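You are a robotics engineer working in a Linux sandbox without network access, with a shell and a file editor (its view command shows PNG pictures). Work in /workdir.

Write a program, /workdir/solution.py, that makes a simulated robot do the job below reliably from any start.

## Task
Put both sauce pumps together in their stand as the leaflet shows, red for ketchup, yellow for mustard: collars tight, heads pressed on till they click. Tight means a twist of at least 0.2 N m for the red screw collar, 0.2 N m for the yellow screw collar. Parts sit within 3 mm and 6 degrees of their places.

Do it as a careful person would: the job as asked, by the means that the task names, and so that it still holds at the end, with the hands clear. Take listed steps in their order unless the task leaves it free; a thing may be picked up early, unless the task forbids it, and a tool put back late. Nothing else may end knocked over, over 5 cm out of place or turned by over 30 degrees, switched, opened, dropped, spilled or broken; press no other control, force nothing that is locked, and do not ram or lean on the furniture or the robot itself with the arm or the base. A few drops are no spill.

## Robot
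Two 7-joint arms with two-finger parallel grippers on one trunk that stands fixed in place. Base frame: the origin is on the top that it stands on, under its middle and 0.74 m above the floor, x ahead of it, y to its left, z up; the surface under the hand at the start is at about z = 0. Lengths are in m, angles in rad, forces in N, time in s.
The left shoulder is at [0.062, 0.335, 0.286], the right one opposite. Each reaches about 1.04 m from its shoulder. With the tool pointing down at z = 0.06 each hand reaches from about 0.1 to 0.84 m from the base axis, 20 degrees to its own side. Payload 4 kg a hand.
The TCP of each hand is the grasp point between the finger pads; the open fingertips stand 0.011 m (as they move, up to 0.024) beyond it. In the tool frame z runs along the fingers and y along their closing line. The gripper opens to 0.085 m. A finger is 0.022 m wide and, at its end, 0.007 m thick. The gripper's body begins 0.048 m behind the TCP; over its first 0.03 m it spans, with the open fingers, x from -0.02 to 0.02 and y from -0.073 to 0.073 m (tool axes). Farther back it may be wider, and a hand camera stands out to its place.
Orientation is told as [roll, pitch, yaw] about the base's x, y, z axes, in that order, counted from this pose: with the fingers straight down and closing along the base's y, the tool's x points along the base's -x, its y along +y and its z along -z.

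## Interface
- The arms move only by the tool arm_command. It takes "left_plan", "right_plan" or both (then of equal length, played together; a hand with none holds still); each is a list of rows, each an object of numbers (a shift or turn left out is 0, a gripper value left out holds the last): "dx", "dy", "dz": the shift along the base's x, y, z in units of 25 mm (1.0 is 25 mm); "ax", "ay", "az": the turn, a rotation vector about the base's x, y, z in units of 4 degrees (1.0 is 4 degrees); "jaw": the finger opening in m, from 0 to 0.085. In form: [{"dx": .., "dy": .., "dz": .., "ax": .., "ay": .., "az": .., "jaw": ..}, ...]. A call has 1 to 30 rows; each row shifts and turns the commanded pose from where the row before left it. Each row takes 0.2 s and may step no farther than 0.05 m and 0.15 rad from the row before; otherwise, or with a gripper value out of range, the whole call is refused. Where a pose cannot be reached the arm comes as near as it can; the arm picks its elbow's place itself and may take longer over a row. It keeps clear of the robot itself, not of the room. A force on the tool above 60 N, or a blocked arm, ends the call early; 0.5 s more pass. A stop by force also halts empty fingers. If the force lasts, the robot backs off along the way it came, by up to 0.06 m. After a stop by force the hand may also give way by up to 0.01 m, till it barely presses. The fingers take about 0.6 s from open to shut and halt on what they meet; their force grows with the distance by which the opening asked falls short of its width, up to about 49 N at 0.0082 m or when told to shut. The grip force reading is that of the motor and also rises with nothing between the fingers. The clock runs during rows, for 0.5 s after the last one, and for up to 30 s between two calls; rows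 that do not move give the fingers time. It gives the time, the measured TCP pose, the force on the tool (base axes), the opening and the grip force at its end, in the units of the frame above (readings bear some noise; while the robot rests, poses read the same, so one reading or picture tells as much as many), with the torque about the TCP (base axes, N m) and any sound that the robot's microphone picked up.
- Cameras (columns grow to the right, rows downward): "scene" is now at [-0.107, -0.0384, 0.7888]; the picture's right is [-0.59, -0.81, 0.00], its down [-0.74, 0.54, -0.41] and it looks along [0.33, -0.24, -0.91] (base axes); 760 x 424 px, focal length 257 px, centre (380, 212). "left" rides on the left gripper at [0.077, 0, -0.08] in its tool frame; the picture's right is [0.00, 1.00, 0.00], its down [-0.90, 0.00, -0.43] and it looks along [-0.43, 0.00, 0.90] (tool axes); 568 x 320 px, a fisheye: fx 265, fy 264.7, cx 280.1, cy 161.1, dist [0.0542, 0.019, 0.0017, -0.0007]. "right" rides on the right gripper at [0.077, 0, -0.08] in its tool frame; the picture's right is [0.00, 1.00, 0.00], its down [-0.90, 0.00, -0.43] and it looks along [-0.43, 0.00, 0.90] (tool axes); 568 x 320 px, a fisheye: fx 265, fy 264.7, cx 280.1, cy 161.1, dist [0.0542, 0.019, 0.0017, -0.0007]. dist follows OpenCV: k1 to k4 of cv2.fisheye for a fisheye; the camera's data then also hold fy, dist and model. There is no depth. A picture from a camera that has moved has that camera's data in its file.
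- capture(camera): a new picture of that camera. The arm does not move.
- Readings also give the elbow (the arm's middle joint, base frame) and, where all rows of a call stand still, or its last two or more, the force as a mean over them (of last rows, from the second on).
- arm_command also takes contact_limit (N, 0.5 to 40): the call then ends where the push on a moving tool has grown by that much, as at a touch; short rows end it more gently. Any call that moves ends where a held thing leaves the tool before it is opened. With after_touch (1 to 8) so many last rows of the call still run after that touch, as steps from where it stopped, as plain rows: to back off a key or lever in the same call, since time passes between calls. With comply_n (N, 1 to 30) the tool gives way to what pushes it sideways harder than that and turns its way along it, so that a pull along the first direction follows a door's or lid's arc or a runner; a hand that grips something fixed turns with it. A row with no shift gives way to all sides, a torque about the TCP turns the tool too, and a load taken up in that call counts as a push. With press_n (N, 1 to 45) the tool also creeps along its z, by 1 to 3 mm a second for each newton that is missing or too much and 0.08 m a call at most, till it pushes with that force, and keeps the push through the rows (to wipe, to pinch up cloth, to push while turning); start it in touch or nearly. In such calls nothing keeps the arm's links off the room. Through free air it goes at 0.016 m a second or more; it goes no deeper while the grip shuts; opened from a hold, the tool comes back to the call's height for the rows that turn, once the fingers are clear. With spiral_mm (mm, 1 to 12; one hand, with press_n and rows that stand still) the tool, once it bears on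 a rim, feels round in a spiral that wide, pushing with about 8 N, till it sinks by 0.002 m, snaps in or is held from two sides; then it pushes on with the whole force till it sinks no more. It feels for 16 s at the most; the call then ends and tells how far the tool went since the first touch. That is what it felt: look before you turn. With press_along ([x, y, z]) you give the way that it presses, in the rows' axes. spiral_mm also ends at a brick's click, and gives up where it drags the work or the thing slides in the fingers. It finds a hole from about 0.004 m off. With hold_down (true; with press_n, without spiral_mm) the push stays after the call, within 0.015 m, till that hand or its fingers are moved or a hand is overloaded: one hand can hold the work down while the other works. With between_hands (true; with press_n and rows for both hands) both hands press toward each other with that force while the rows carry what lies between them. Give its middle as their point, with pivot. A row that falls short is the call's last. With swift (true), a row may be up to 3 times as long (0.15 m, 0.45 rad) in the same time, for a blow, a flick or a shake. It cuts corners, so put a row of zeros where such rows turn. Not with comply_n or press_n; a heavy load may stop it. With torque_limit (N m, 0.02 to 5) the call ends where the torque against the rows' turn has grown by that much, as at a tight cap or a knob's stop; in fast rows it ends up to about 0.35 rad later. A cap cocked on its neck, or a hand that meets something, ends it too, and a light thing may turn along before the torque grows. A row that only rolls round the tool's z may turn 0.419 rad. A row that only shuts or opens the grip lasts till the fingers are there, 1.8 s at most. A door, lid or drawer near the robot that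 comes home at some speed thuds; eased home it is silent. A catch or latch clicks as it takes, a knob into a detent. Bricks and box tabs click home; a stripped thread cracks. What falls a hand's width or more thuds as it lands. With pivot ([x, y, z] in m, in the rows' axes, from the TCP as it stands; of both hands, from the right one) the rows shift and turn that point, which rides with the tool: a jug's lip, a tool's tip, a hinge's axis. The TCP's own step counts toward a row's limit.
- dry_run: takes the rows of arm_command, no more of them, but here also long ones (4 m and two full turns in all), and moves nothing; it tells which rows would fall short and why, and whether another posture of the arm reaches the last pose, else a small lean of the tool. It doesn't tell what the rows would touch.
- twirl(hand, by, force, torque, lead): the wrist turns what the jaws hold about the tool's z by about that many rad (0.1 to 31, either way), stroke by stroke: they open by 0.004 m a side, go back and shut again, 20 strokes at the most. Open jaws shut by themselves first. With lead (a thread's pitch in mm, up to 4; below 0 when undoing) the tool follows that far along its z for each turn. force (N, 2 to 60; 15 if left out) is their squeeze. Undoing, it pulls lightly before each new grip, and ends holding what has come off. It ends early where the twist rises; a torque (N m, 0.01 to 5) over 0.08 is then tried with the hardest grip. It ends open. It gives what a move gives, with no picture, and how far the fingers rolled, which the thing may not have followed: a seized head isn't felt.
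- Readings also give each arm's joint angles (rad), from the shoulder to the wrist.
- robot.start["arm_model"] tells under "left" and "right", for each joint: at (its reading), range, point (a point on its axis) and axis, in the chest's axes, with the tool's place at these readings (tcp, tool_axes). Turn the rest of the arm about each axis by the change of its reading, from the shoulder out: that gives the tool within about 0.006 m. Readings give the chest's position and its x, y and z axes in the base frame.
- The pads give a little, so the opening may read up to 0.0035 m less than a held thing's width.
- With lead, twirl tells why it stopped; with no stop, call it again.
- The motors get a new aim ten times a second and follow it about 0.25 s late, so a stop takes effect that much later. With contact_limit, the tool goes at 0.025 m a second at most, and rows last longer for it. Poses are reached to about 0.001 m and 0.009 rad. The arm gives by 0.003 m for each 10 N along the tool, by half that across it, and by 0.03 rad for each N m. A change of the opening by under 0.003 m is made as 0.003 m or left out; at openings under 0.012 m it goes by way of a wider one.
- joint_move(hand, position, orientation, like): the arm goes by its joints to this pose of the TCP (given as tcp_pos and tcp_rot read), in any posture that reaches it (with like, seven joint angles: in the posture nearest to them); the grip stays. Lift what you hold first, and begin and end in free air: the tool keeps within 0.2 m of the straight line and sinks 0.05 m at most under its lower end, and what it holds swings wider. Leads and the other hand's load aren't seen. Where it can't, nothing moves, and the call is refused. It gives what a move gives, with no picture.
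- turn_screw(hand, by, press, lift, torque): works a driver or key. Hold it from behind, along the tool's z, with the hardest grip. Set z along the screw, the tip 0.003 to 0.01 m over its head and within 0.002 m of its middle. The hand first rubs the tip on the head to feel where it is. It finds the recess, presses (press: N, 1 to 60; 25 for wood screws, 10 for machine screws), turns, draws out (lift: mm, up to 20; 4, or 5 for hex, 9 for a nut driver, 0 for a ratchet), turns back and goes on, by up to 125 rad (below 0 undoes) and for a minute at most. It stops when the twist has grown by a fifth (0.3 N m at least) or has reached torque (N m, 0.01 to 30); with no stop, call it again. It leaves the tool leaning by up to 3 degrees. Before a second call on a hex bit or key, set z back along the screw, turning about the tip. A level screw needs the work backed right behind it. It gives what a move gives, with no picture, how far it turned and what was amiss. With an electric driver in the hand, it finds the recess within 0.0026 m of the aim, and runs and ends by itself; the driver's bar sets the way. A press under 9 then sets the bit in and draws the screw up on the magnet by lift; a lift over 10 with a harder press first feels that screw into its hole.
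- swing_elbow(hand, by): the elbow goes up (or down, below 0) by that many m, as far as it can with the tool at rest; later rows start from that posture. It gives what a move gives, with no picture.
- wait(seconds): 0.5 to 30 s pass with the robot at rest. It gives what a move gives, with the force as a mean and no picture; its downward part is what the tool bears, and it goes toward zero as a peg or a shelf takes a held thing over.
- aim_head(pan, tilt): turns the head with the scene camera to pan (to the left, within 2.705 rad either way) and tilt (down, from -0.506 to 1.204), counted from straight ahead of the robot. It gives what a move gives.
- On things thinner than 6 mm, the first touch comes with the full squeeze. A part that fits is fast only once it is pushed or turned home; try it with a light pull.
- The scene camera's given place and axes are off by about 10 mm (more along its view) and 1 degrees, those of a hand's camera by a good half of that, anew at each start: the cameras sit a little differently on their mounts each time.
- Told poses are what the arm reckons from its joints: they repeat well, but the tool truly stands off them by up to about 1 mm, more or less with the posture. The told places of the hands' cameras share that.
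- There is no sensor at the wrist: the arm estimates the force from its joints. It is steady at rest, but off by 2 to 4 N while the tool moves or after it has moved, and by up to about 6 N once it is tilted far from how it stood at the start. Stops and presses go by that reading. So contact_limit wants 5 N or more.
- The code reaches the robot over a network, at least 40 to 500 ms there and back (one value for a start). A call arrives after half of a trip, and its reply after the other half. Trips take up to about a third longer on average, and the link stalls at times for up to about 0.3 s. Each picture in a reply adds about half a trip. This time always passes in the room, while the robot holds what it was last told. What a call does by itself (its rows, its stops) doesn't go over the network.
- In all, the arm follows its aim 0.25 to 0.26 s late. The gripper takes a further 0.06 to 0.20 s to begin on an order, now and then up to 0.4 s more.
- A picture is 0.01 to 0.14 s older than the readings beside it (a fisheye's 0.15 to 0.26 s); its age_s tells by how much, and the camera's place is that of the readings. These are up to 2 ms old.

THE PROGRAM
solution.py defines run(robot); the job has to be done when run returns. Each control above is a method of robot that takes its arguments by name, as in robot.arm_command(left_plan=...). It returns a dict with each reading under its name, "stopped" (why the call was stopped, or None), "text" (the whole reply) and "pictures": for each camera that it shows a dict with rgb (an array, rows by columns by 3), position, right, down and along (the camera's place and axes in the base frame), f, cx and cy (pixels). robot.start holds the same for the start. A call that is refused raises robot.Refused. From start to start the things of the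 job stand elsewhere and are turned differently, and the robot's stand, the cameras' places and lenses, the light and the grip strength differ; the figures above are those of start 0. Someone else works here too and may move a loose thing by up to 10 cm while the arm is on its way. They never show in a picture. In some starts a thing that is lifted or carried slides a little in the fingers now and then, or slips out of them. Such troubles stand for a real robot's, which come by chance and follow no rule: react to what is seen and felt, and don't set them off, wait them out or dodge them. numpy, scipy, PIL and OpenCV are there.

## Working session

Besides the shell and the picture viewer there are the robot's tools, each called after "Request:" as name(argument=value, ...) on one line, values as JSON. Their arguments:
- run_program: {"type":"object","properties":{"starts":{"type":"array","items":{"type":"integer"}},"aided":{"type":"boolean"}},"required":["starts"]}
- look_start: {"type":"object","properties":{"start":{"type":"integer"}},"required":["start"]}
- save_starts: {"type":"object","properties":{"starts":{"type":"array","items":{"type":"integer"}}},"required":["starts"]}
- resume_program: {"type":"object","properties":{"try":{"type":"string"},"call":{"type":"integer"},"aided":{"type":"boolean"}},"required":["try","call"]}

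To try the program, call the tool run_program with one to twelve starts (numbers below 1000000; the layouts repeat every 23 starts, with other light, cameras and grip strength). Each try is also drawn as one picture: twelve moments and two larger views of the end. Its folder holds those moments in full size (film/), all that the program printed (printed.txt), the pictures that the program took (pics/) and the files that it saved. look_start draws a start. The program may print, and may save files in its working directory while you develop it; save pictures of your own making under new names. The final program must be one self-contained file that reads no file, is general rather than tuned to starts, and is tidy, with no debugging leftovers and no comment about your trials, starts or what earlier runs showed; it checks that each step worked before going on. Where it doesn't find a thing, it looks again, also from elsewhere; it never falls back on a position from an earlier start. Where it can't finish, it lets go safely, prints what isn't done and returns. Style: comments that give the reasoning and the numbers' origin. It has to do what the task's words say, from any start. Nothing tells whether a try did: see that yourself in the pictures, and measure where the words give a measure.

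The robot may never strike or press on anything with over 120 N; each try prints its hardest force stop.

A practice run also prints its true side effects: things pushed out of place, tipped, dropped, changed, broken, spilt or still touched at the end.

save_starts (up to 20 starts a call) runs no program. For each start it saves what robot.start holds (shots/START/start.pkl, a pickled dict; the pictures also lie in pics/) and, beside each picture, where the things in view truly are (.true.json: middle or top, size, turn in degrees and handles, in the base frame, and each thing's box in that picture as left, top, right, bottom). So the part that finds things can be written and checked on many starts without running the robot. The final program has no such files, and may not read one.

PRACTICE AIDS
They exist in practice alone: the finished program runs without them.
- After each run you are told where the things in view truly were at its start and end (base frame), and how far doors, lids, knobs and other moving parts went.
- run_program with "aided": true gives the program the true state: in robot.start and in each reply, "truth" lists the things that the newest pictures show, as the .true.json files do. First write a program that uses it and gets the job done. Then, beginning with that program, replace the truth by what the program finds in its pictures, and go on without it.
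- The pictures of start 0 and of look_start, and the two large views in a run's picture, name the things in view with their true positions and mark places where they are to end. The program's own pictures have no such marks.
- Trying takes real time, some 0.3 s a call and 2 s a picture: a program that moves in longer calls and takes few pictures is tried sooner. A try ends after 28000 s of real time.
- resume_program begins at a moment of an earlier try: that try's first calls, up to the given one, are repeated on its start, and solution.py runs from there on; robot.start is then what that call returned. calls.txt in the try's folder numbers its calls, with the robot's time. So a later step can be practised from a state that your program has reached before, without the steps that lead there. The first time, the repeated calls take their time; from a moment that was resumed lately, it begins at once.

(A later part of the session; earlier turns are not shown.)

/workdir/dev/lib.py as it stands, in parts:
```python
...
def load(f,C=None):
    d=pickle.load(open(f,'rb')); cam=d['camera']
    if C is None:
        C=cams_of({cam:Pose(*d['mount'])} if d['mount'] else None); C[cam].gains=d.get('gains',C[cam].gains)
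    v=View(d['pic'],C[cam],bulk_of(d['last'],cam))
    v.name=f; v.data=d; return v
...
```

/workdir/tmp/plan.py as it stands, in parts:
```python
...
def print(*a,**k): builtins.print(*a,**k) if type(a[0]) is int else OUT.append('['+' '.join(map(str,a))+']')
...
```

```bash
cd /workdir && cat dev/log.py dev/rec.py dev/lib.py dev/build.sh dev/par.sh; ls runs; ls runs/016_start49 | head -20
```

```text
# dev only: a log of what the program believes, beside the truth when the run is aided
import time as _time
_LOG = open('log.txt', 'w'); _TRUTH = {}; _CELL = []
def _v(x, k=1000, d=1): return '[' + ' '.join(f'{a:.{d}f}' for a in np.ravel(x) * k) + ']'
def log(*a):
    c = _CELL[0]; print(f"{c.readings['t']:.0f}s #{c.calls} v{getattr(c, 'count', -1)}", *a, file=_LOG, flush=True)
_call = Cell.call
def _logged_call(self, name, **k):
    if not _CELL: _CELL.append(self); self.calls = 0
    self.calls += 1
    r = _call(self, name, **k)
    if r.get('truth'): _TRUTH['now'] = r['truth']
    if r.get('stopped') or r.get('heard'): log('   ', name, {a: b for a, b in k.items() if 'plan' not in a and a not in ('position', 'orientation', 'like')}, 'STOP', r.get('stopped'), 'HEARD', r.get('heard'), *[_v(r[h + '_contact_force'], 1) for h in HANDS if h + '_plan' in k or k.get('hand') == h])
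    return r
Cell.call = _logged_call
def _true(part, pose=None):
    pose = pose or part.pose
    mid = pose([0, -.0305 if part.kind is HEAD else 0, part.kind.height / 2])
    c = [t for t in _TRUTH.get('now', []) if t['name'].split()[-1] == part.kind.name and (part.colour not in SAUCES or part.colour in t['name'])]
    if not c: return ''
    t = min(c, key=lambda t: np.linalg.norm(t['centre'] - mid))
    return f"err{_v(mid - t['centre'])} tilt {pose.tilt / DEG:.1f}/{t['tilt']}" + (f" yaw {pose.yaw / DEG:.1f}/{t['yaw']}" if part.kind.symmetry else '')
def _wrap(cls, name, after=None, before=None):
    f = getattr(cls, name)
    def g(*a, **k):
        s = before(*a, **k) if before else None
        r = f(*a, **k)
        if after: after(r, s, *a, **k)
        return r
    setattr(cls, name, g)
def _six(P): return _v(P.p) + _v(turn_vector(P.R), 1 / DEG)
def _lean(v): return f'{np.arccos(np.clip(-v.tool.axis[2], -1, 1)) / DEG:.0f}'
_wrap(Counter, 'survey', lambda r, s, self: log('survey', 'stand', _six(r.pose), 'mounts', *[_six(h.camera.mount) for h in self.cell.hands], 'lost', *self.lost))
_wrap(Counter, 'gather', lambda r, s, self, *a, **k: log('gather', len(s), 'wanted; lost', *self.lost, *([f'| {t} {_v(t.middle, d=0)} {t.pose.tilt / DEG:.0f}' for t in s if t not in self.lost] if len(s) < 8 else [])), lambda self, *a, **k: list(self.lost))
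def _rev(r, s, self, t, views):
    sh, n = support(t, views, self.others(t)); log('  review', t, r, f'{sh:.2f}/{n:.0f}', 'moved', _v(t.middle - s), _true(t))
_wrap(Counter, 'review', _rev, lambda self, t, v: t.middle)
_wrap(Job, 'step', None, lambda self, k, s: log('=====', s, k.name, f'cpu {_time.process_time():.0f}'))
_wrap(Job, 'take', lambda r, s, self, v: log(' taken, gap', _v(v.hand.gap)), lambda self, v: log(' take', v.part, v.hand.name, _v(v.part.middle, d=0), 'lean', _lean(v), f'cost {v.cost:.0f} grip {v.grip.cost:.0f} open {v.opening * 1000:.0f}'))
_wrap(Job, 'leave', None, lambda self, v: log(' leave', v.hand.load, 'at', v.place.host, _v(v.place.pose.p, d=0), 'lean', _lean(v), f'drop {v.drop * 1000:.0f}'))
def _load(r, s, self, h, view):
    t = h.load.at(h.pose @ h.hold); sh, n = support(t, [view], self.cell.things)
    log('  load', f'{sh:.2f}/{n:.0f}', 'moved', _v(h.hold(t.kind.middle) - s(t.kind.middle)), _v(turn_vector(h.hold.R @ s.R.T), 1 / DEG), _true(t))
_wrap(Job, 'review_load', _load, lambda self, h, v: h.hold)
def _host(r, s, self, place, views, hiding=()):
    t = r[0].host; sh, n = support(t, views, [x for x in r[1] if x is not t] + list(hiding))
    log('  host', t, f'{sh:.2f}/{n:.0f}', 'moved', _v(r[0].pose.p - place.pose.p), f'{(r[0].pose.yaw - place.pose.yaw) / DEG:.1f}', _true(t))
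_wrap(Job, 'sight_host', _host)
_wrap(Job, 'lower', lambda r, s, self, h, goal, v: log('  lower', r, 'from', s, 'to', _v(h.pose.p - goal.p), 'F', _v(h.read('contact_force'), 1)), lambda self, h, goal, v: _v(h.pose.p - goal.p) + _v(turn_vector(h.pose.R @ goal.R.T), 1 / DEG))
_wrap(Job, 'offset', lambda r, s, self, h, part, place: log('  offset', part, r and _six(r), r and _true(part, place.pose @ r)))
_wrap(Job, 'press', lambda r, s, self, h, *a: log('  press', r, _v(h.pose.p), 'F', _v(h.read('contact_force'), 1)))
_init = Trouble.__init__
def _trouble(self, *a):
    _init(self, *a)
    if _CELL: log('TROUBLE', *a)
Trouble.__init__ = _trouble


# dev only: record every picture with the readings
import pickle as _pk
_photo = Cell.photograph
def _rec(self, camera):
    cap = self.robot.capture
    box_ = {}
    class _R:
        def __getattr__(s, k): return getattr(robot0, k)
        def capture(s, **k):
            box_['r'] = cap(**k); return box_['r']
    robot0, self.robot = self.robot, _R()
    try: v = _photo(self, camera)
    finally: self.robot = robot0
    self.count = getattr(self, 'count', -1) + 1
    pic = dict(box_['r']['pictures'][camera.name]); pic['rgb'] = np.array(pic['rgb'], np.uint8)
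    v.name = f'v{self.count:03d}'
    _pk.dump(dict(pic=pic, camera=camera.name, last={k: x for k, x in self.readings.items() if k not in ('pictures', 'text')}, truth=box_['r'].get('truth'),
                  mount=(camera.mount.p, camera.mount.R), gains=camera.gains,
                  things=[(t.kind.name, t.colour, t.pose.p, t.pose.R) for t in self.things],
                  holds={h.name: (h.load.kind.name, h.load.colour, h.hold.p, h.hold.R) for h in self.hands if h.load}), open(v.name + '.pkl', 'wb'))
    return v
Cell.photograph = _rec
import sys,pickle,glob,time,json,os; sys.path.insert(0,'/workdir/dev')
from mont import mont
for _f in sorted(glob.glob('/workdir/src/*.py')): exec(compile(open(_f).read(),_f,'exec'))
np.set_printoptions(precision=3,suppress=True,linewidth=170)
def six(x): return Pose(np.array(x[:3])*MM,turn(np.array(x[3:6])*DEG))
def start_of(n): return pickle.load(open(f'/workdir/shots/{n%23}/start.pkl','rb'))
def tool_of(last,h): return Pose(last[h+'_tcp_pos'],Rotation.from_euler('xyz',last[h+'_tcp_rot']).as_matrix()@TOOL_DOWN)
_arms={}
def bulk_of(last,cam):
    out=[]
    for h in HANDS:
        if h not in _arms: _arms[h]=Arm(start_of(0),h)
        P=tool_of(last,h); A=_arms[h]
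        out+=[carried(gripper(min(max(last[h+'_finger_gap'],0),.085)),P.p[None],P.R[None])[0],A.link_balls(np.array(last[h+'_joint angles']))[0,:None if h!=cam else -4],[[*A.shoulder[:2],z,.048] for z in np.arange(.04,.3,.03)]]
    return np.vstack(out)
def cams_of(mounts=None):
    C={n:Camera(n) for n in ('left','right','scene')}
    for n,m in (mounts or {}).items(): C[n].mount=m
    return C
def load(f,C=None):
    d=pickle.load(open(f,'rb')); cam=d['camera']
    if C is None:
        C=cams_of({cam:Pose(*d['mount'])} if d['mount'] else None); C[cam].gains=d.get('gains',C[cam].gains)
    v=View(d['pic'],C[cam],bulk_of(d['last'],cam))
    v.name=f; v.data=d; return v
def views_of(run,mounts=None,cams=HANDS,bal=True,n=None):
    C=cams_of(mounts)
    vs=[v for v in (load(f,C) for f in sorted(glob.glob(f'/workdir/runs/{run}/v???.pkl'))[:n]) if v.camera.name in cams]
    if bal:
        for c in cams: balance(C[c],vs[:16])
        for v in vs: v.develop()
    return vs
def shown(v): return (v.rgb[:,:,::-1]*(.6+.4*v.free[...,None])).astype(np.uint8)
M3={'right':six([-0.95,-0.38,-7.33,.93,.08,.73]),'left':six([6.07,.88,-1.09,-.19,-.01,-.14])}
C3=cams_of(M3)
def load_old(f,cam='right'):
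    d=pickle.load(open(f,'rb')); v=View(d['pic'],C3[cam],bulk_of(d['last'],cam)); v.name=f; v.data=d; return v
def crop(v,things,others=(),z=4,pad=10,reach=2,draw=True):
    things=[t for t in things if v.faces(t)]
    if not things: return np.zeros((10,10,3),np.uint8)
    uv=np.vstack([v.project(t.pose(t.kind.skin)) for t in things])
    lo,hi=np.maximum(uv.min(0)-pad,0).astype(int),np.minimum(uv.max(0)+pad,v.size).astype(int)
    if (hi-lo).min()<3: return np.zeros((10,10,3),np.uint8)
    if z>20: z=z/(hi-lo).max()
    im=cv2.resize(shown(v)[lo[1]:hi[1],lo[0]:hi[0]],None,fx=z,fy=z,interpolation=cv2.INTER_CUBIC)
    for t in things if draw else ():
        P,px,ac,lit,inner=visible_edges(t,v,[o for o in [*things,*others] if o is not t])
        if not len(P): continue
        o,c=find_edges(v,t.colour,px,ac,lit,inner,reach)
        for a,b,w in zip(px,px+o[:,None]*ac,c):
            A=tuple(((a-lo+.5)*z-.5).round().astype(int).tolist()); B=tuple(((b-lo+.5)*z-.5).round().astype(int).tolist())
            if w>.3: cv2.line(im,A,B,(0,200,0),1)
            cv2.circle(im,A,1,(255,60,0) if w>.3 else (255,0,255),-1)
    return im
BOARD=BOARDS[0]
NAMES={'sauce jar':'JAR','jar lid':'LID','pump barrel':'BARREL','valve ball':'BALL','pump spring':'SPRING','plunger':'PLUNGER','screw collar':'COLLAR','pump head':'HEAD','drying board':'BOARD','leaflet':'LEAFLET'}
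def from_truth(t):
    n=t['name']; col=n.split()[0] if n.split()[0] in SAUCES else None
    k=globals().get(NAMES.get(n[len(col)+1:] if col else n,'_none'))
    if k is None: return None
    col=col or {'SPRING':'wire','BOARD':'blue'}.get(k.name.upper())
    R=turn(EZ*t['yaw']*DEG)
    c=np.array([0,-.0305 if k is HEAD else 0,t['size'][2]/2])
    th=Thing(k,Pose(np.array(t['centre'])-R@c,R),col); th.true_tilt=t['tilt']; th.true_centre=np.array(t['centre']); return th
def truth_things(tr): return [x for x in map(from_truth,tr) if x]
RUNS={int(r.split('start')[1])%23:r.split('/')[-1] for r in sorted(glob.glob('/workdir/runs/01[345]_start*'))}
def all_truth(vs):
    T=[]
    for v in vs:
        for t in truth_things(v.data['truth'] or []):
            if not any(o.kind is t.kind and np.linalg.norm(o.pose.p-t.pose.p)<.01 for o in T): T.append(t)
    for t in T:
        if t.kind is BOARD:
            b=[t.pose.local(o.middle) for o in T if o.kind is BALL and np.linalg.norm(o.middle-t.middle)<.07]
            if b and b[0][0]<0 or not b and support(Thing(BOARDS[1],t.pose,'blue'),vs)[0]>support(t,vs)[0]: t.kind=BOARDS[1]
    return T
def to_six(P): return np.r_[P.p/MM,turn_vector(P.R)/DEG]
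def mount_of(vs,cam):
    v=[v for v in vs if v.camera.name==cam][0]; return v.told.inverse()@v.pose
def cal_views(L):
    m=pickle.load(open('/workdir/tmp/mounts.pkl','rb'))[L]; return views_of(RUNS[L],{c:six(x) for c,x in m.items()})
def cams(vs): return list({v.camera.name:v.camera for v in vs}.values())
def truth_all(L,vs):
    ST=pickle.load(open('/workdir/tmp/stands.pkl','rb')); T=all_truth(vs)+[Thing(STAND,Pose(*ST[L]).shifted(-ST[L][0][2]*EZ))]; T[-1].true_tilt=0; return T
def best_views(vs,t,n,b=8): return sorted([v for v in vs if v.faces(t) and v.shows(v.project(t.middle[None]),b)[0]],key=lambda v:np.linalg.norm(v.pose.p-t.middle))[:n]
#!/bin/bash
# build.sh [final]  -> solution.py with (or without) the dev recorder and log
cd /workdir; if [ "$1" = final ]; then cat src/*.py > solution.py; else cat src/*.py dev/rec.py dev/log.py $2 > solution.py; fi; python3 -m py_compile solution.py && wc -l solution.py
#!/bin/bash
# usage: par.sh script  -> runs layouts split over two processes
export OMP_NUM_THREADS=1 OPENBLAS_NUM_THREADS=1
A=${2:-"range(23)"}
timeout 570 python3 $1 "list($A)[0::2]" > tmp/o1 2>&1 & timeout 570 python3 $1 "list($A)[1::2]" > tmp/o2 2>&1; wait; cat tmp/o1 tmp/o2 | sort -n -s -k1,1
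003_start3
004_start0
005_start3
006_start3
007_start3
008_start3
009_start3
010_start3
011_start3
012_start3
013_start0
013_start1
013_start13
014_start25
014_start26
014_start27
014_start28
014_start29
014_start30
014_start31
014_start32
014_start33
014_start34
015_start35
015_start37
015_start38
015_start39
015_start40
015_start41
015_start42
015_start43
015_start44
015_start45
016_start49
016_start52
016_start60
calls.txt
film
film.png
log.txt
pics
printed.txt
solution.py
v000.pkl
v001.pkl
v002.pkl
v003.pkl
v004.pkl
v005.pkl
v006.pkl
v007.pkl
v008.pkl
v009.pkl
v010.pkl
v011.pkl
v012.pkl
```

```bash
cd /workdir && cut -c1-190 runs/016_start49/log.txt | head -75; cat runs/016_start49/printed.txt | tail -20
```

```text
74s #53 v15 gather 20 wanted; lost
154s #80 v23 survey stand [450.2 49.9 -0.1][-0.1 -0.1 90.0] mounts [2.9 -5.8 -3.6][0.7 0.4 0.2] [-4.7 -0.3 13.6][-0.4 0.1 0.5] lost
164s #82 v23 ===== red jar cpu 43
164s #82 v23  take barrel left [443 88 62] lean 0 cost 0 grip 0 open 54
168s #85 v24   review barrel True 0.89/70 moved [-0.0 0.4 0.0] err[0.3 0.2 -0.5] tilt 0.0/0
171s #88 v25   review barrel True 0.91/98 moved [-0.1 0.1 0.0] err[0.2 0.2 -0.5] tilt 0.0/0
175s #92 v26   review barrel True 0.71/102 moved [0.8 -0.7 -0.0] err[1.0 -0.5 -0.5] tilt 0.0/0
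182s #99 v27   load 0.69/88 moved [-1.5 0.0 0.1] [0.2 -2.1 0.4] err[1.9 -1.4 -0.6] tilt 2.1/0
182s #99 v27  taken, gap [34.0]
182s #99 v27  leave barrel at board [368 -125 10] lean 2 drop 0
188s #103 v28   load 0.78/90 moved [0.5 0.1 -0.1] [-0.0 0.3 -0.0] err[0.5 -1.8 -0.7] tilt 0.3/2
188s #103 v28   host board 0.81/199 moved [0.5 -0.6 -1.2] -0.0 
190s #106 v29   load 0.73/88 moved [0.4 -0.1 -0.1] [0.1 -0.0 0.2] err[0.5 -2.2 0.1] tilt 0.2/2
190s #106 v29   host board 0.77/189 moved [0.4 -0.7 -1.1] -0.0 
195s #108 v29   lower True from [-0.0 -0.2 34.8][-0.1 0.2 0.1] to [-0.0 0.3 1.3] F [-0.4 1.7 3.5]
199s #111 v29  take jar left [294 -387 50] lean 15 cost 1 grip 2 open 78
208s #115 v30   review jar True 0.97/167 moved [0.5 0.8 -0.2] err[0.5 0.1 -0.0] tilt 0.0/0 yaw -172.5/-172.0
211s #118 v31   review jar True 0.97/167 moved [-0.3 -0.5 0.0] err[0.2 -0.4 -0.0] tilt 0.1/0 yaw -172.5/-172.0
216s #122 v32   review jar True 0.80/128 moved [0.2 0.1 0.0] err[0.4 -0.3 0.0] tilt 0.1/0 yaw -172.4/-172.0
222s #128 v33   load 0.85/102 moved [-0.3 0.1 -0.1] [0.0 -0.2 -0.2] err[-0.3 -1.6 -0.1] tilt 0.3/0 yaw -172.2/-172.0
222s #128 v33  taken, gap [58.1]
222s #128 v33  leave jar at stand [450 -2 6] lean 15 drop 0
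229s #132 v34   load 0.78/103 moved [0.2 0.0 -0.0] [-0.1 0.1 0.0] err[1.2 0.2 -0.1] tilt 0.3/0 yaw -89.9/-90.0
229s #132 v34   host stand 0.83/286 moved [-0.4 0.2 0.0] 0.0 
231s #135 v35   load 0.85/103 moved [-0.6 0.1 0.0] [-0.1 -0.1 -0.0] err[1.6 0.5 -0.3] tilt 0.2/0 yaw -89.9/-90.0
231s #135 v35   host stand 0.85/284 moved [-0.3 0.4 0.1] 0.0 
234s #137 v35     arm_command {'contact_limit': 7} STOP stopped in row 6 (left hand): the force on the tool changed by as much as was asked; the commanded pose now lies on the row's line, as
251s #138 v35   lower False from [-0.3 0.0 59.3][0.0 -0.2 0.1] to [-1.5 4.8 49.3] F [-3.1 -10.5 5.4]
253s #141 v36   load 0.73/118 moved [2.2 -0.4 -0.5] [0.9 5.6 0.2] err[1.5 -0.1 -0.4] tilt 5.4/6 yaw -90.3/-90.0
253s #141 v36   host stand 0.90/268 moved [-0.2 0.4 0.1] 0.1 
257s #145 v36     arm_command {'contact_limit': 7} STOP stopped in row 4 (left hand): the force on the tool changed by as much as was asked; the commanded pose now lies on the row's line, as
277s #146 v36     arm_command {'press_n': 10, 'spiral_mm': 4, 'press_along': [0, 0, -1]} STOP stopped in row 3 (left hand): it sank and bears again, or is held from two sides; the commanded 
277s #146 v36   lower True from [-0.3 0.3 54.4][2.3 -0.3 1.4] to [-0.2 -1.4 -2.3] F [0.8 0.0 1.1]
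288s #155 v38   host stand 0.64/811 moved [-0.5 -0.3 0.1] 0.1 
288s #155 v38   offset jar [-0.5 -0.1 -1.1][0.2 0.4 179.8] err[0.8 0.5 -1.2] tilt 0.3/0 yaw -90.2/-90.0
291s #157 v38 ===== yellow jar cpu 50
291s #157 v38  take jar left [474 532 50] lean 0 cost 0 grip 0 open 78
298s #160 v39   review jar True 0.94/167 moved [-0.6 -0.6 -0.2] err[-0.1 0.0 -0.0] tilt 0.0/0 yaw -6.2/-6.0
301s #163 v40   review jar True 0.96/167 moved [-0.3 0.3 0.0] err[-0.4 0.3 -0.0] tilt 0.0/0 yaw -6.3/-6.0
305s #167 v41   review jar True 0.80/113 moved [-0.0 -0.2 0.0] err[-0.4 0.2 0.0] tilt 0.1/0 yaw -6.3/-6.0
312s #173 v42   load 0.81/81 moved [0.0 0.3 -0.1] [0.2 -0.1 0.1] err[0.3 0.0 0.3] tilt 0.3/0 yaw -6.4/-6.0
312s #173 v42  taken, gap [58.1]
312s #173 v42  leave jar at stand [450 102 6] lean 0 drop 0
318s #177 v43   load 0.84/81 moved [-0.3 0.0 0.3] [0.1 0.1 0.1] err[1.0 0.5 -0.2] tilt 0.4/0 yaw -89.9/-90.0
318s #177 v43   host stand 0.84/195 moved [-0.2 -0.0 0.3] 0.1 
320s #180 v44   load 0.84/83 moved [-0.0 -0.1 -0.0] [0.1 -0.0 -0.1] err[0.3 0.4 -0.7] tilt 0.2/0 yaw -89.8/-90.0
320s #180 v44   host stand 0.92/193 moved [-0.1 -0.1 0.3] -0.0 
328s #182 v44   lower True from [-0.3 -0.5 59.6][-0.2 0.1 0.2] to [-0.0 -0.4 -0.1] F [-0.6 0.7 0.3]
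340s #191 v46   host stand 0.67/635 moved [-0.0 -0.0 -0.2] -0.1 
340s #191 v46   offset jar [-0.0 -0.5 -1.0][-0.2 -0.5 -179.8] err[1.2 1.0 -1.0] tilt 0.3/0 yaw -89.9/-90.0
342s #193 v46 ===== red lid cpu 52
342s #193 v46  take red lid right [599 -380 13] lean 0 cost 0 grip 1 open 56
352s #198 v47   review red lid True 0.87/184 moved [-0.4 0.3 -0.2] err[0.3 -0.3 -0.5] tilt 0.1/0 yaw 162.6/163.0
355s #201 v48   review red lid True 0.76/184 moved [0.1 0.2 0.1] err[0.4 -0.1 -0.4] tilt 0.1/0 yaw 162.7/163.0
359s #205 v49   review red lid True 0.75/166 moved [0.2 -0.1 -0.0] err[0.6 -0.2 -0.4] tilt 0.1/0 yaw 162.8/163.0
366s #211 v50   load 0.79/130 moved [-0.0 0.7 -0.8] [-1.0 -0.7 0.3] err[0.6 -0.3 0.8] tilt 1.4/0 yaw 162.5/163.0
366s #211 v50  taken, gap [34.3]
366s #211 v50  leave red lid at jar [450 -2 100] lean 0 drop 0
372s #215 v51   load 0.75/129 moved [0.2 -0.1 -0.2] [0.2 0.1 0.1] err[0.2 0.0 1.8] tilt 0.3/1 yaw -90.4/-90.0
372s #215 v51   host jar 0.64/27 moved [-0.3 0.0 -0.1] 0.2 err[0.6 0.4 -0.2] tilt 0.3/0 yaw -90.0/-90.0
374s #218 v52   load 0.76/131 moved [-0.0 -0.2 -0.3] [0.2 -0.0 -0.0] err[-0.1 0.6 1.7] tilt 0.3/1 yaw -89.9/-90.0
374s #218 v52   host jar 0.60/13 moved [-0.1 0.2 0.0] 0.1 err[0.8 0.6 -0.1] tilt 0.3/0 yaw -90.1/-90.0
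376s #220 v52     arm_command {'contact_limit': 7} STOP stopped in row 5 (right hand): the force on the tool changed by as much as was asked; the commanded pose now lies on the row's line, a
386s #221 v52     arm_command {'press_n': 10, 'spiral_mm': 4, 'press_along': [0, 0, -1]} STOP stopped in row 3 (right hand): it sank and bears again, or is held from two sides; the commanded
386s #221 v52   lower True from [-0.2 -0.0 10.8][0.2 -0.1 -0.3] to [-1.3 -1.4 -0.2] F [0.0 2.1 1.8]
398s #230 v54   host jar 0.04/312 moved [0.2 -1.1 -0.5] -0.2 err[1.1 -0.6 -0.6] tilt 0.3/0 yaw -90.4/-90.0
398s #230 v54   offset red lid [-0.4 -1.2 0.9][0.4 0.1 1.3] err[0.3 1.0 1.3] tilt 0.4/0 yaw -88.9/-89.0
400s #232 v54 ===== yellow lid cpu 54
400s #232 v54  take yellow lid left [548 391 13] lean 0 cost 0 grip 1 open 56
416s #239 v55   review yellow lid True 0.89/184 moved [-0.6 -0.6 -0.3] err[0.4 -0.2 -0.5] tilt 0.0/0 yaw -127.3/53.0
419s #242 v56   review yellow lid True 0.76/181 moved [-0.1 -0.2 0.0] err[0.3 -0.4 -0.4] tilt 0.1/0 yaw -127.3/53.0
423s #246 v57   review yellow lid True 0.73/159 moved [0.0 0.1 -0.0] err[0.3 -0.2 -0.4] tilt 0.1/0 yaw -127.4/53.0
430s #252 v58   load 0.74/143 moved [-0.3 0.2 -0.5] [0.4 -1.3 -0.3] err[0.2 -0.6 0.5] tilt 1.5/0 yaw -127.1/53.0
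430s #252 v58  taken, gap [34.3]
430s #252 v58  leave yellow lid at jar [450 102 100] lean 0 drop 0
red barrel: the barrel does not sit right
red barrel: no hand can move the barrel
red barrel: no hand can move the barrel
red barrel: no hand can move the barrel
red barrel: no hand can move the barrel
red barrel: no hand can move the barrel
yellow barrel: no hand can move the barrel
yellow barrel: no hand can move the barrel
yellow barrel: no hand can move the barrel
yellow barrel: no hand can move the barrel
yellow barrel: no hand can move the barrel
yellow barrel: no hand can move the barrel
red pump: not done: barrel, ball, spring, plunger, collar, head
yellow pump: not done: barrel, ball, spring, plunger, collar, head
```

View /workdir/runs/016_start49/film.png

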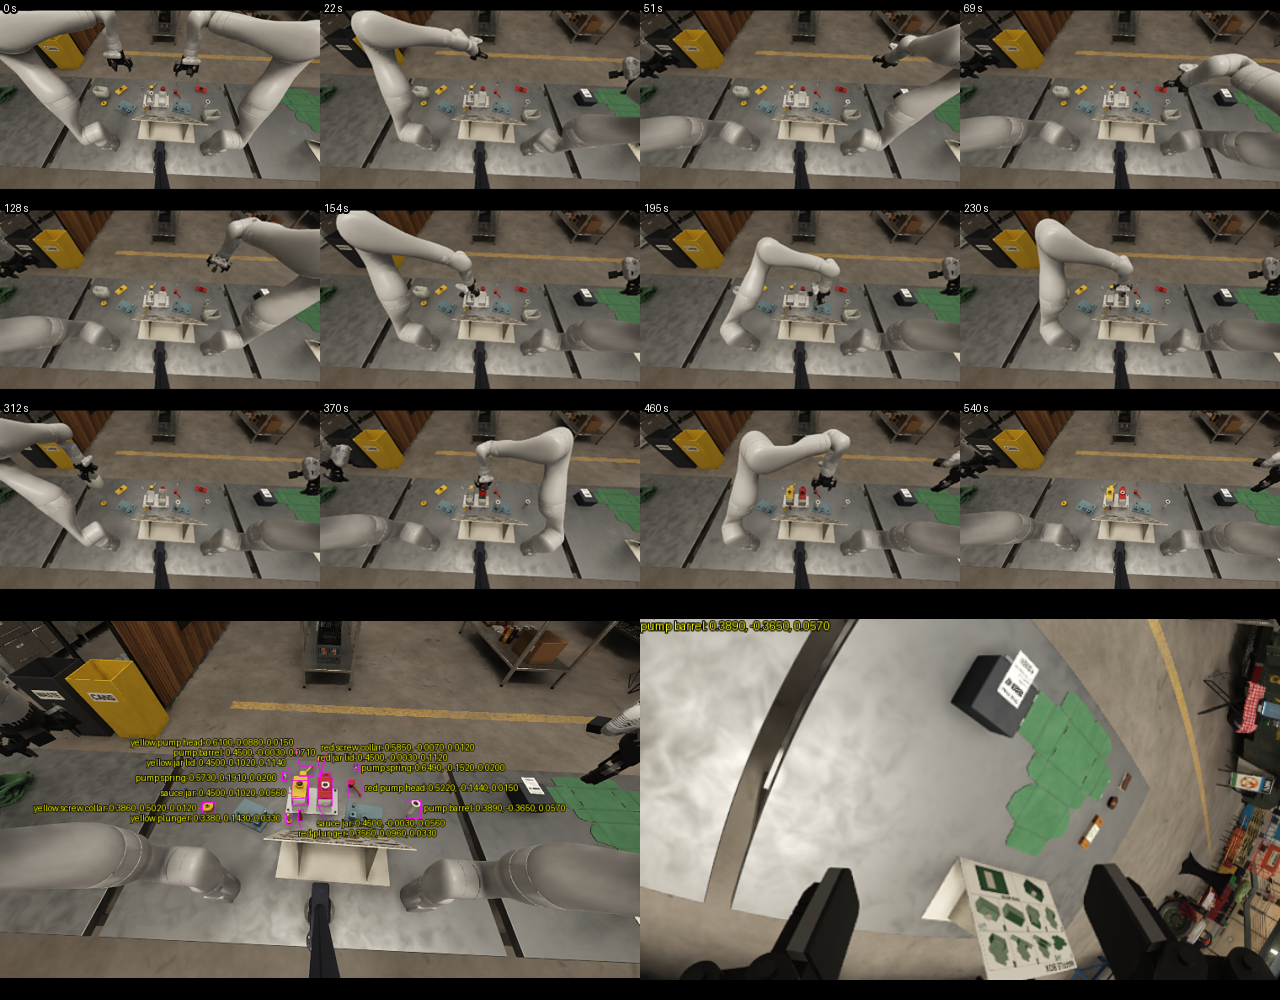

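```bash
cd /workdir && grep -n -B7 -A3 "held thing left" runs/016_start60/log.txt | cut -c1-260 | head -24; grep -n -m3 -B3 -A1 "refused" runs/016_start52/log.txt | cut -c1-330; sed -n 76,92p runs/016_start49/log.txt | cut -c1-170; python3 - <<'E'
import pickle
d=pickle.load(open('/workdir/runs/016_start49/v035.pkl','rb')); print(d['truth'][0]); print({k:v for k,v in d['last'].items() if 'left' in k})
E
```

```text
16-230s #117 v31   host stand 0.59/853 moved [-0.0 -0.6 0.4] -0.0 
17-230s #117 v31   offset jar [-1.4 -0.8 -1.0][-0.2 0.9 -0.4] err[1.0 0.5 -1.0] tilt 0.9/0 yaw 134.6/135.0
18-233s #119 v31 ===== yellow jar cpu 50
19-233s #119 v31  take jar right [668 -246 50] lean 0 cost 0 grip 4 open 78
20-246s #124 v32   review jar True 0.72/156 moved [-1.1 1.5 -0.2] err[0.1 0.4 -0.0] tilt 0.0/0 yaw -34.8/145.0
21-249s #127 v33   review jar True 0.78/156 moved [-0.5 0.3 0.0] err[-0.5 0.7 -0.0] tilt 0.1/0 yaw -34.6/145.0
22-254s #131 v34   review jar True 0.84/156 moved [0.0 0.2 0.0] err[-0.4 0.9 -0.0] tilt 0.1/0 yaw -34.7/145.0
23:260s #135 v34     arm_command {} STOP stopped in row 6 (right hand): the held thing left the tool; the commanded pose is now the measured one HEARD None [1.2 -3.2 0.7]
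24-260s #135 v34 TROUBLE the jar slipped out of the fingers
25-261s #137 v34 ===== yellow jar cpu 53
26-278s #149 v38 gather 1 wanted; lost jar
7-239s #99 v26   review jar False 0.82/124 moved [0.0 0.0 0.0] err[0.2 1.7 -0.0] tilt 0.0/0 yaw -52.8/127.0
8-239s #99 v26 TROUBLE the jar is not where it was
9-244s #101 v26 ===== red jar cpu 50
10:253s #103 v26 TROUBLE joint_move was refused: it found no way there; nothing moved
11-255s #105 v26 ===== red jar cpu 56
437s #256 v59   load 0.83/142 moved [0.0 0.2 -0.6] [0.0 -0.3 -0.4] err[-0.3 0.1 0.8] tilt 0.5/1 yaw -89.5/90.0
437s #256 v59   host jar 0.77/58 moved [0.0 -0.2 1.4] 0.4 err[1.2 0.9 1.3] tilt 0.3/0 yaw -89.5/-90.0
439s #259 v60   load 0.88/144 moved [0.3 0.1 -0.1] [0.1 0.0 0.1] err[-0.3 0.2 1.5] tilt 0.0/2 yaw -89.6/90.0
439s #259 v60   host jar 0.48/60 moved [-0.1 0.4 1.2] 0.1 err[1.1 1.4 1.1] tilt 0.3/0 yaw -89.8/-90.0
442s #261 v60   lower True from [0.0 -0.4 10.9][-0.1 -0.0 0.2] to [-0.1 0.3 1.3] F [-2.3 -1.0 3.2]
454s #270 v62   host jar 0.10/348 moved [0.1 1.5 1.0] -0.0 err[0.2 1.4 1.0] tilt 0.3/0 yaw -89.9/-90.0
454s #270 v62   offset yellow lid [1.1 0.0 1.7][-0.5 0.3 -0.3] err[0.1 -1.0 0.1] tilt 0.6/1 yaw -90.2/90.0
456s #272 v62 ===== red barrel cpu 57
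456s #272 v62  take barrel left [368 -125 66] lean 0 cost 0 grip 0 open 54
461s #275 v63   review barrel True 0.78/72 moved [-0.7 1.1 0.1] err[0.3 0.8 -0.5] tilt 0.0/0
464s #278 v64   review barrel True 0.92/86 moved [-0.6 -0.5 -0.0] err[-0.3 0.4 -0.5] tilt 0.0/0
468s #282 v65   review barrel True 0.73/89 moved [-1.2 0.2 -0.0] err[-1.5 0.6 -0.5] tilt 0.0/0
474s #288 v66   load 0.88/90 moved [0.4 -0.3 0.2] [0.3 -1.0 0.3] err[-1.9 -0.0 0.1] tilt 1.0/1
474s #288 v66  taken, gap [34.0]
474s #288 v66  leave barrel at red lid [448 -2 15] lean 0 drop 6
478s #292 v67   load 0.82/89 moved [-1.0 0.2 0.5] [-0.0 -0.6 0.4] err[-2.6 -0.5 -0.3] tilt 0.9/1
478s #292 v67   host red lid 0.84/161 moved [0.5 -1.1 2.1] 0.0 err[0.8 -0.1 2.5] tilt 0.4/0 yaw -88.9/-89.0
{'name': 'sauce jar', 'centre': [0.448, -0.002, 0.118], 'size': [0.058, 0.11, 0.1], 'yaw': -90.0, 'tilt': 0, 'foot_top_z': [0.068, 0.168]}
{'left_tcp_pos': [0.4439, -0.0017, 0.1599], 'left_tcp_rot': [-0.005, -0.258, 0.0], 'left_contact_force': [-0.6, -0.3, -1.1], 'left_mean force': [-0.53, -0.3, -1.11], 'left_moment': [0.09, -0.07, -0.08], 'left_finger_gap': 0.0581, 'left_gripper_force': 47.9, 'left_joint angles': [0.703, 0.515, -0.176, 1.731, -2.737, -0.766, -1.124], 'left_elbow': [0.221, 0.201, 0.653]}
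```

```bash
cd /workdir && tail -25 runs/012_start3/printed.txt | cut -c1-200; head -5 runs/016_start52/calls.txt | cut -c1-200; grep -n -i "refus" runs/016_start52/calls.txt | head -3 | cut -c1-400
```

```text
   F 0.1452 [-2.0, -0.6, 39.7] []
   F 0.1278 [-0.8, -0.1, 18.4] []
      T red plunger [0.451, -0.001, 0.142] -105.0 1 [0.109, 0.175]
      T red pump head [0.482, -0.004, 0.178] 84.0 1 [0.162, 0.193]
   F 0.1277 [-1.3, -1.3, 23.5] []
   F 0.1275 [-2.1, -1.3, 28.3] []
   F 0.1275 [-3.6, -2.3, 33.4] []
      T red plunger [0.451, -0.001, 0.142] -105.0 1 [0.108, 0.175]
      T red pump head [0.483, -0.004, 0.177] 84.0 1 [0.162, 0.193]
      T red plunger [0.452, -0.001, 0.142] -105.0 1 [0.108, 0.175]
      T red pump head [0.483, -0.004, 0.177] 84.0 1 [0.162, 0.193]
   >> [0.4531, -0.0002, 0.1631] [-0.005, 0.012, 3.138] F [0.3, 0.2, 13.4] M [0.06, -0.03, 0.0] 0.032 []
      T red plunger [0.451, -0.001, 0.142] -105.0 1 [0.109, 0.175]
      T red pump head [0.482, -0.004, 0.178] 84.0 1 [0.162, 0.193]
   jaw 0.06 -> 0.0596 0.0 [-0.5, 0.4, 0.9]
      T red plunger [0.45, -0.001, 0.142] -105.0 0 [0.109, 0.175]
      T red pump head [0.481, -0.005, 0.178] 84.0 0 [0.163, 0.193]
  resync
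  err [-2.6 -1.6 -7.5] [0.06 0.4  0.  ] [0.7, 0.7, -0.3]
      T red plunger [0.45, -0.001, 0.142] -105.0 0 [0.109, 0.175]
      T red screw collar [0.451, -0.001, 0.125] -66.0 0 [0.113, 0.137]
      T red pump head [0.481, -0.005, 0.178] 84.0 0 [0.163, 0.193]
      T red plunger [0.45, -0.001, 0.142] -105.0 0 [0.109, 0.175]
      T red screw collar [0.451, -0.001, 0.125] -66.0 0 [0.113, 0.137]
      T red pump head [0.481, -0.005, 0.178] 84.0 0 [0.163, 0.193]
1 1.9 s arm_command
2 3.0 s arm_command
3 6.5 s joint_move
4 11.8 s joint_move
5 17.2 s joint_move
```

```bash
cd /workdir && grep -E "^   F|>>|snap" runs/012_start3/printed.txt | cut -c1-120 | sed -n 1,60p | tail -42 | paste - - | cut -c1-200; cat tmp/boot.py
```

```text
   F 0.1773 [1.3, -0.1, 2.1] []	   F 0.1743 [-0.1, -0.2, 2.8] []
   F 0.1742 [-0.9, -0.6, 7.5] []	   F 0.1716 [0.4, 0.7, 8.2] []
   F 0.1693 [0.5, -0.2, 10.3] []	   F 0.1689 [0.4, 0.4, 12.3] []
   F 0.1679 [-0.3, 0.7, 16.5] []	   F 0.1674 [-0.7, 0.1, 19.8] []
   F 0.1668 [-1.0, -0.3, 22.8] []	   F 0.1628 [-1.8, 0.2, 22.8] [('heard', 'snap')]
   F 0.1627 [-2.5, -1.2, 27.8] []	   F 0.1626 [-2.2, -1.7, 32.2] []
   F 0.1621 [-1.9, -1.8, 34.7] []	   F 0.1616 [-2.9, -2.5, 39.4] []
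   F 0.1609 [-2.1, -1.9, 41.0] []	   F 0.1585 [-1.1, -0.3, 42.2] []
   F 0.1549 [-1.3, 0.8, 40.2] []	   F 0.153 [-1.3, 1.1, 42.4] []
   F 0.1456 [-0.5, 1.9, 34.7] []	   F 0.1452 [-2.0, -0.6, 39.7] []
   F 0.1278 [-0.8, -0.1, 18.4] []	   F 0.1277 [-1.3, -1.3, 23.5] []
   F 0.1275 [-2.1, -1.3, 28.3] []	   F 0.1275 [-3.6, -2.3, 33.4] []
   >> [0.4531, -0.0002, 0.1631] [-0.005, 0.012, 3.138] F [0.3, 0.2, 13.4] M [0.06, -0.03, 0.0] 0.032 []	
exec(open('dev/lib.py').read())
M=pickle.load(open('tmp/mounts.pkl','rb'))
COUNTER=np.array([(-.1,-.8),(1.2,.8)])
MOUNT=np.array([5*MM,5*MM,10*MM,.6*DEG,.6*DEG,.6*DEG])
PLATE=Kind("plate",BOARDS[0].solids[:1],2)
for L in eval(sys.argv[1]):
    vs=views_of(RUNS[L]); T=truth_all(L,vs); t0=time.time()
    ch=Chart(vs,*COUNTER,[MAST],0.006)
    marks=[]
    for w,n in ((Thing(LEAFLET),1),(Thing(PLATE,None,'blue'),2),(Thing(LID,None,'red'),1),(Thing(LID,None,'yellow'),1)):
        marks+=ch.guesses(w,w.kind.rests[0],n)
        if w.kind is LEAFLET: ch=Chart(vs,*COUNTER,[MAST]+marks,0.006)
    def err(x): return min([np.linalg.norm((x.middle-t.middle)[:2]) for t in T if t.colour==x.colour and (t.kind is x.kind or x.kind is PLATE)]+[.999])*1000
    out=' '.join(f'{err(x):.0f}' for x in marks)
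    fit([([m],spread(10,.1,.1,8)) for m in marks[1:]],vs,marks[:1],(12,8,6,4,3,2),{c:MOUNT for c in cams(vs)})
    out+=' -> '+' '.join(f'{err(x):.0f}/{support(x,vs,marks[:1])[0]*100:.0f}' for x in marks[1:])
    print(L,out,*[to_six(c.mount).round(1)-np.round(M[L][c.name],1) for c in cams(vs)],f'{time.time()-t0:.0f}s',flush=True)
```

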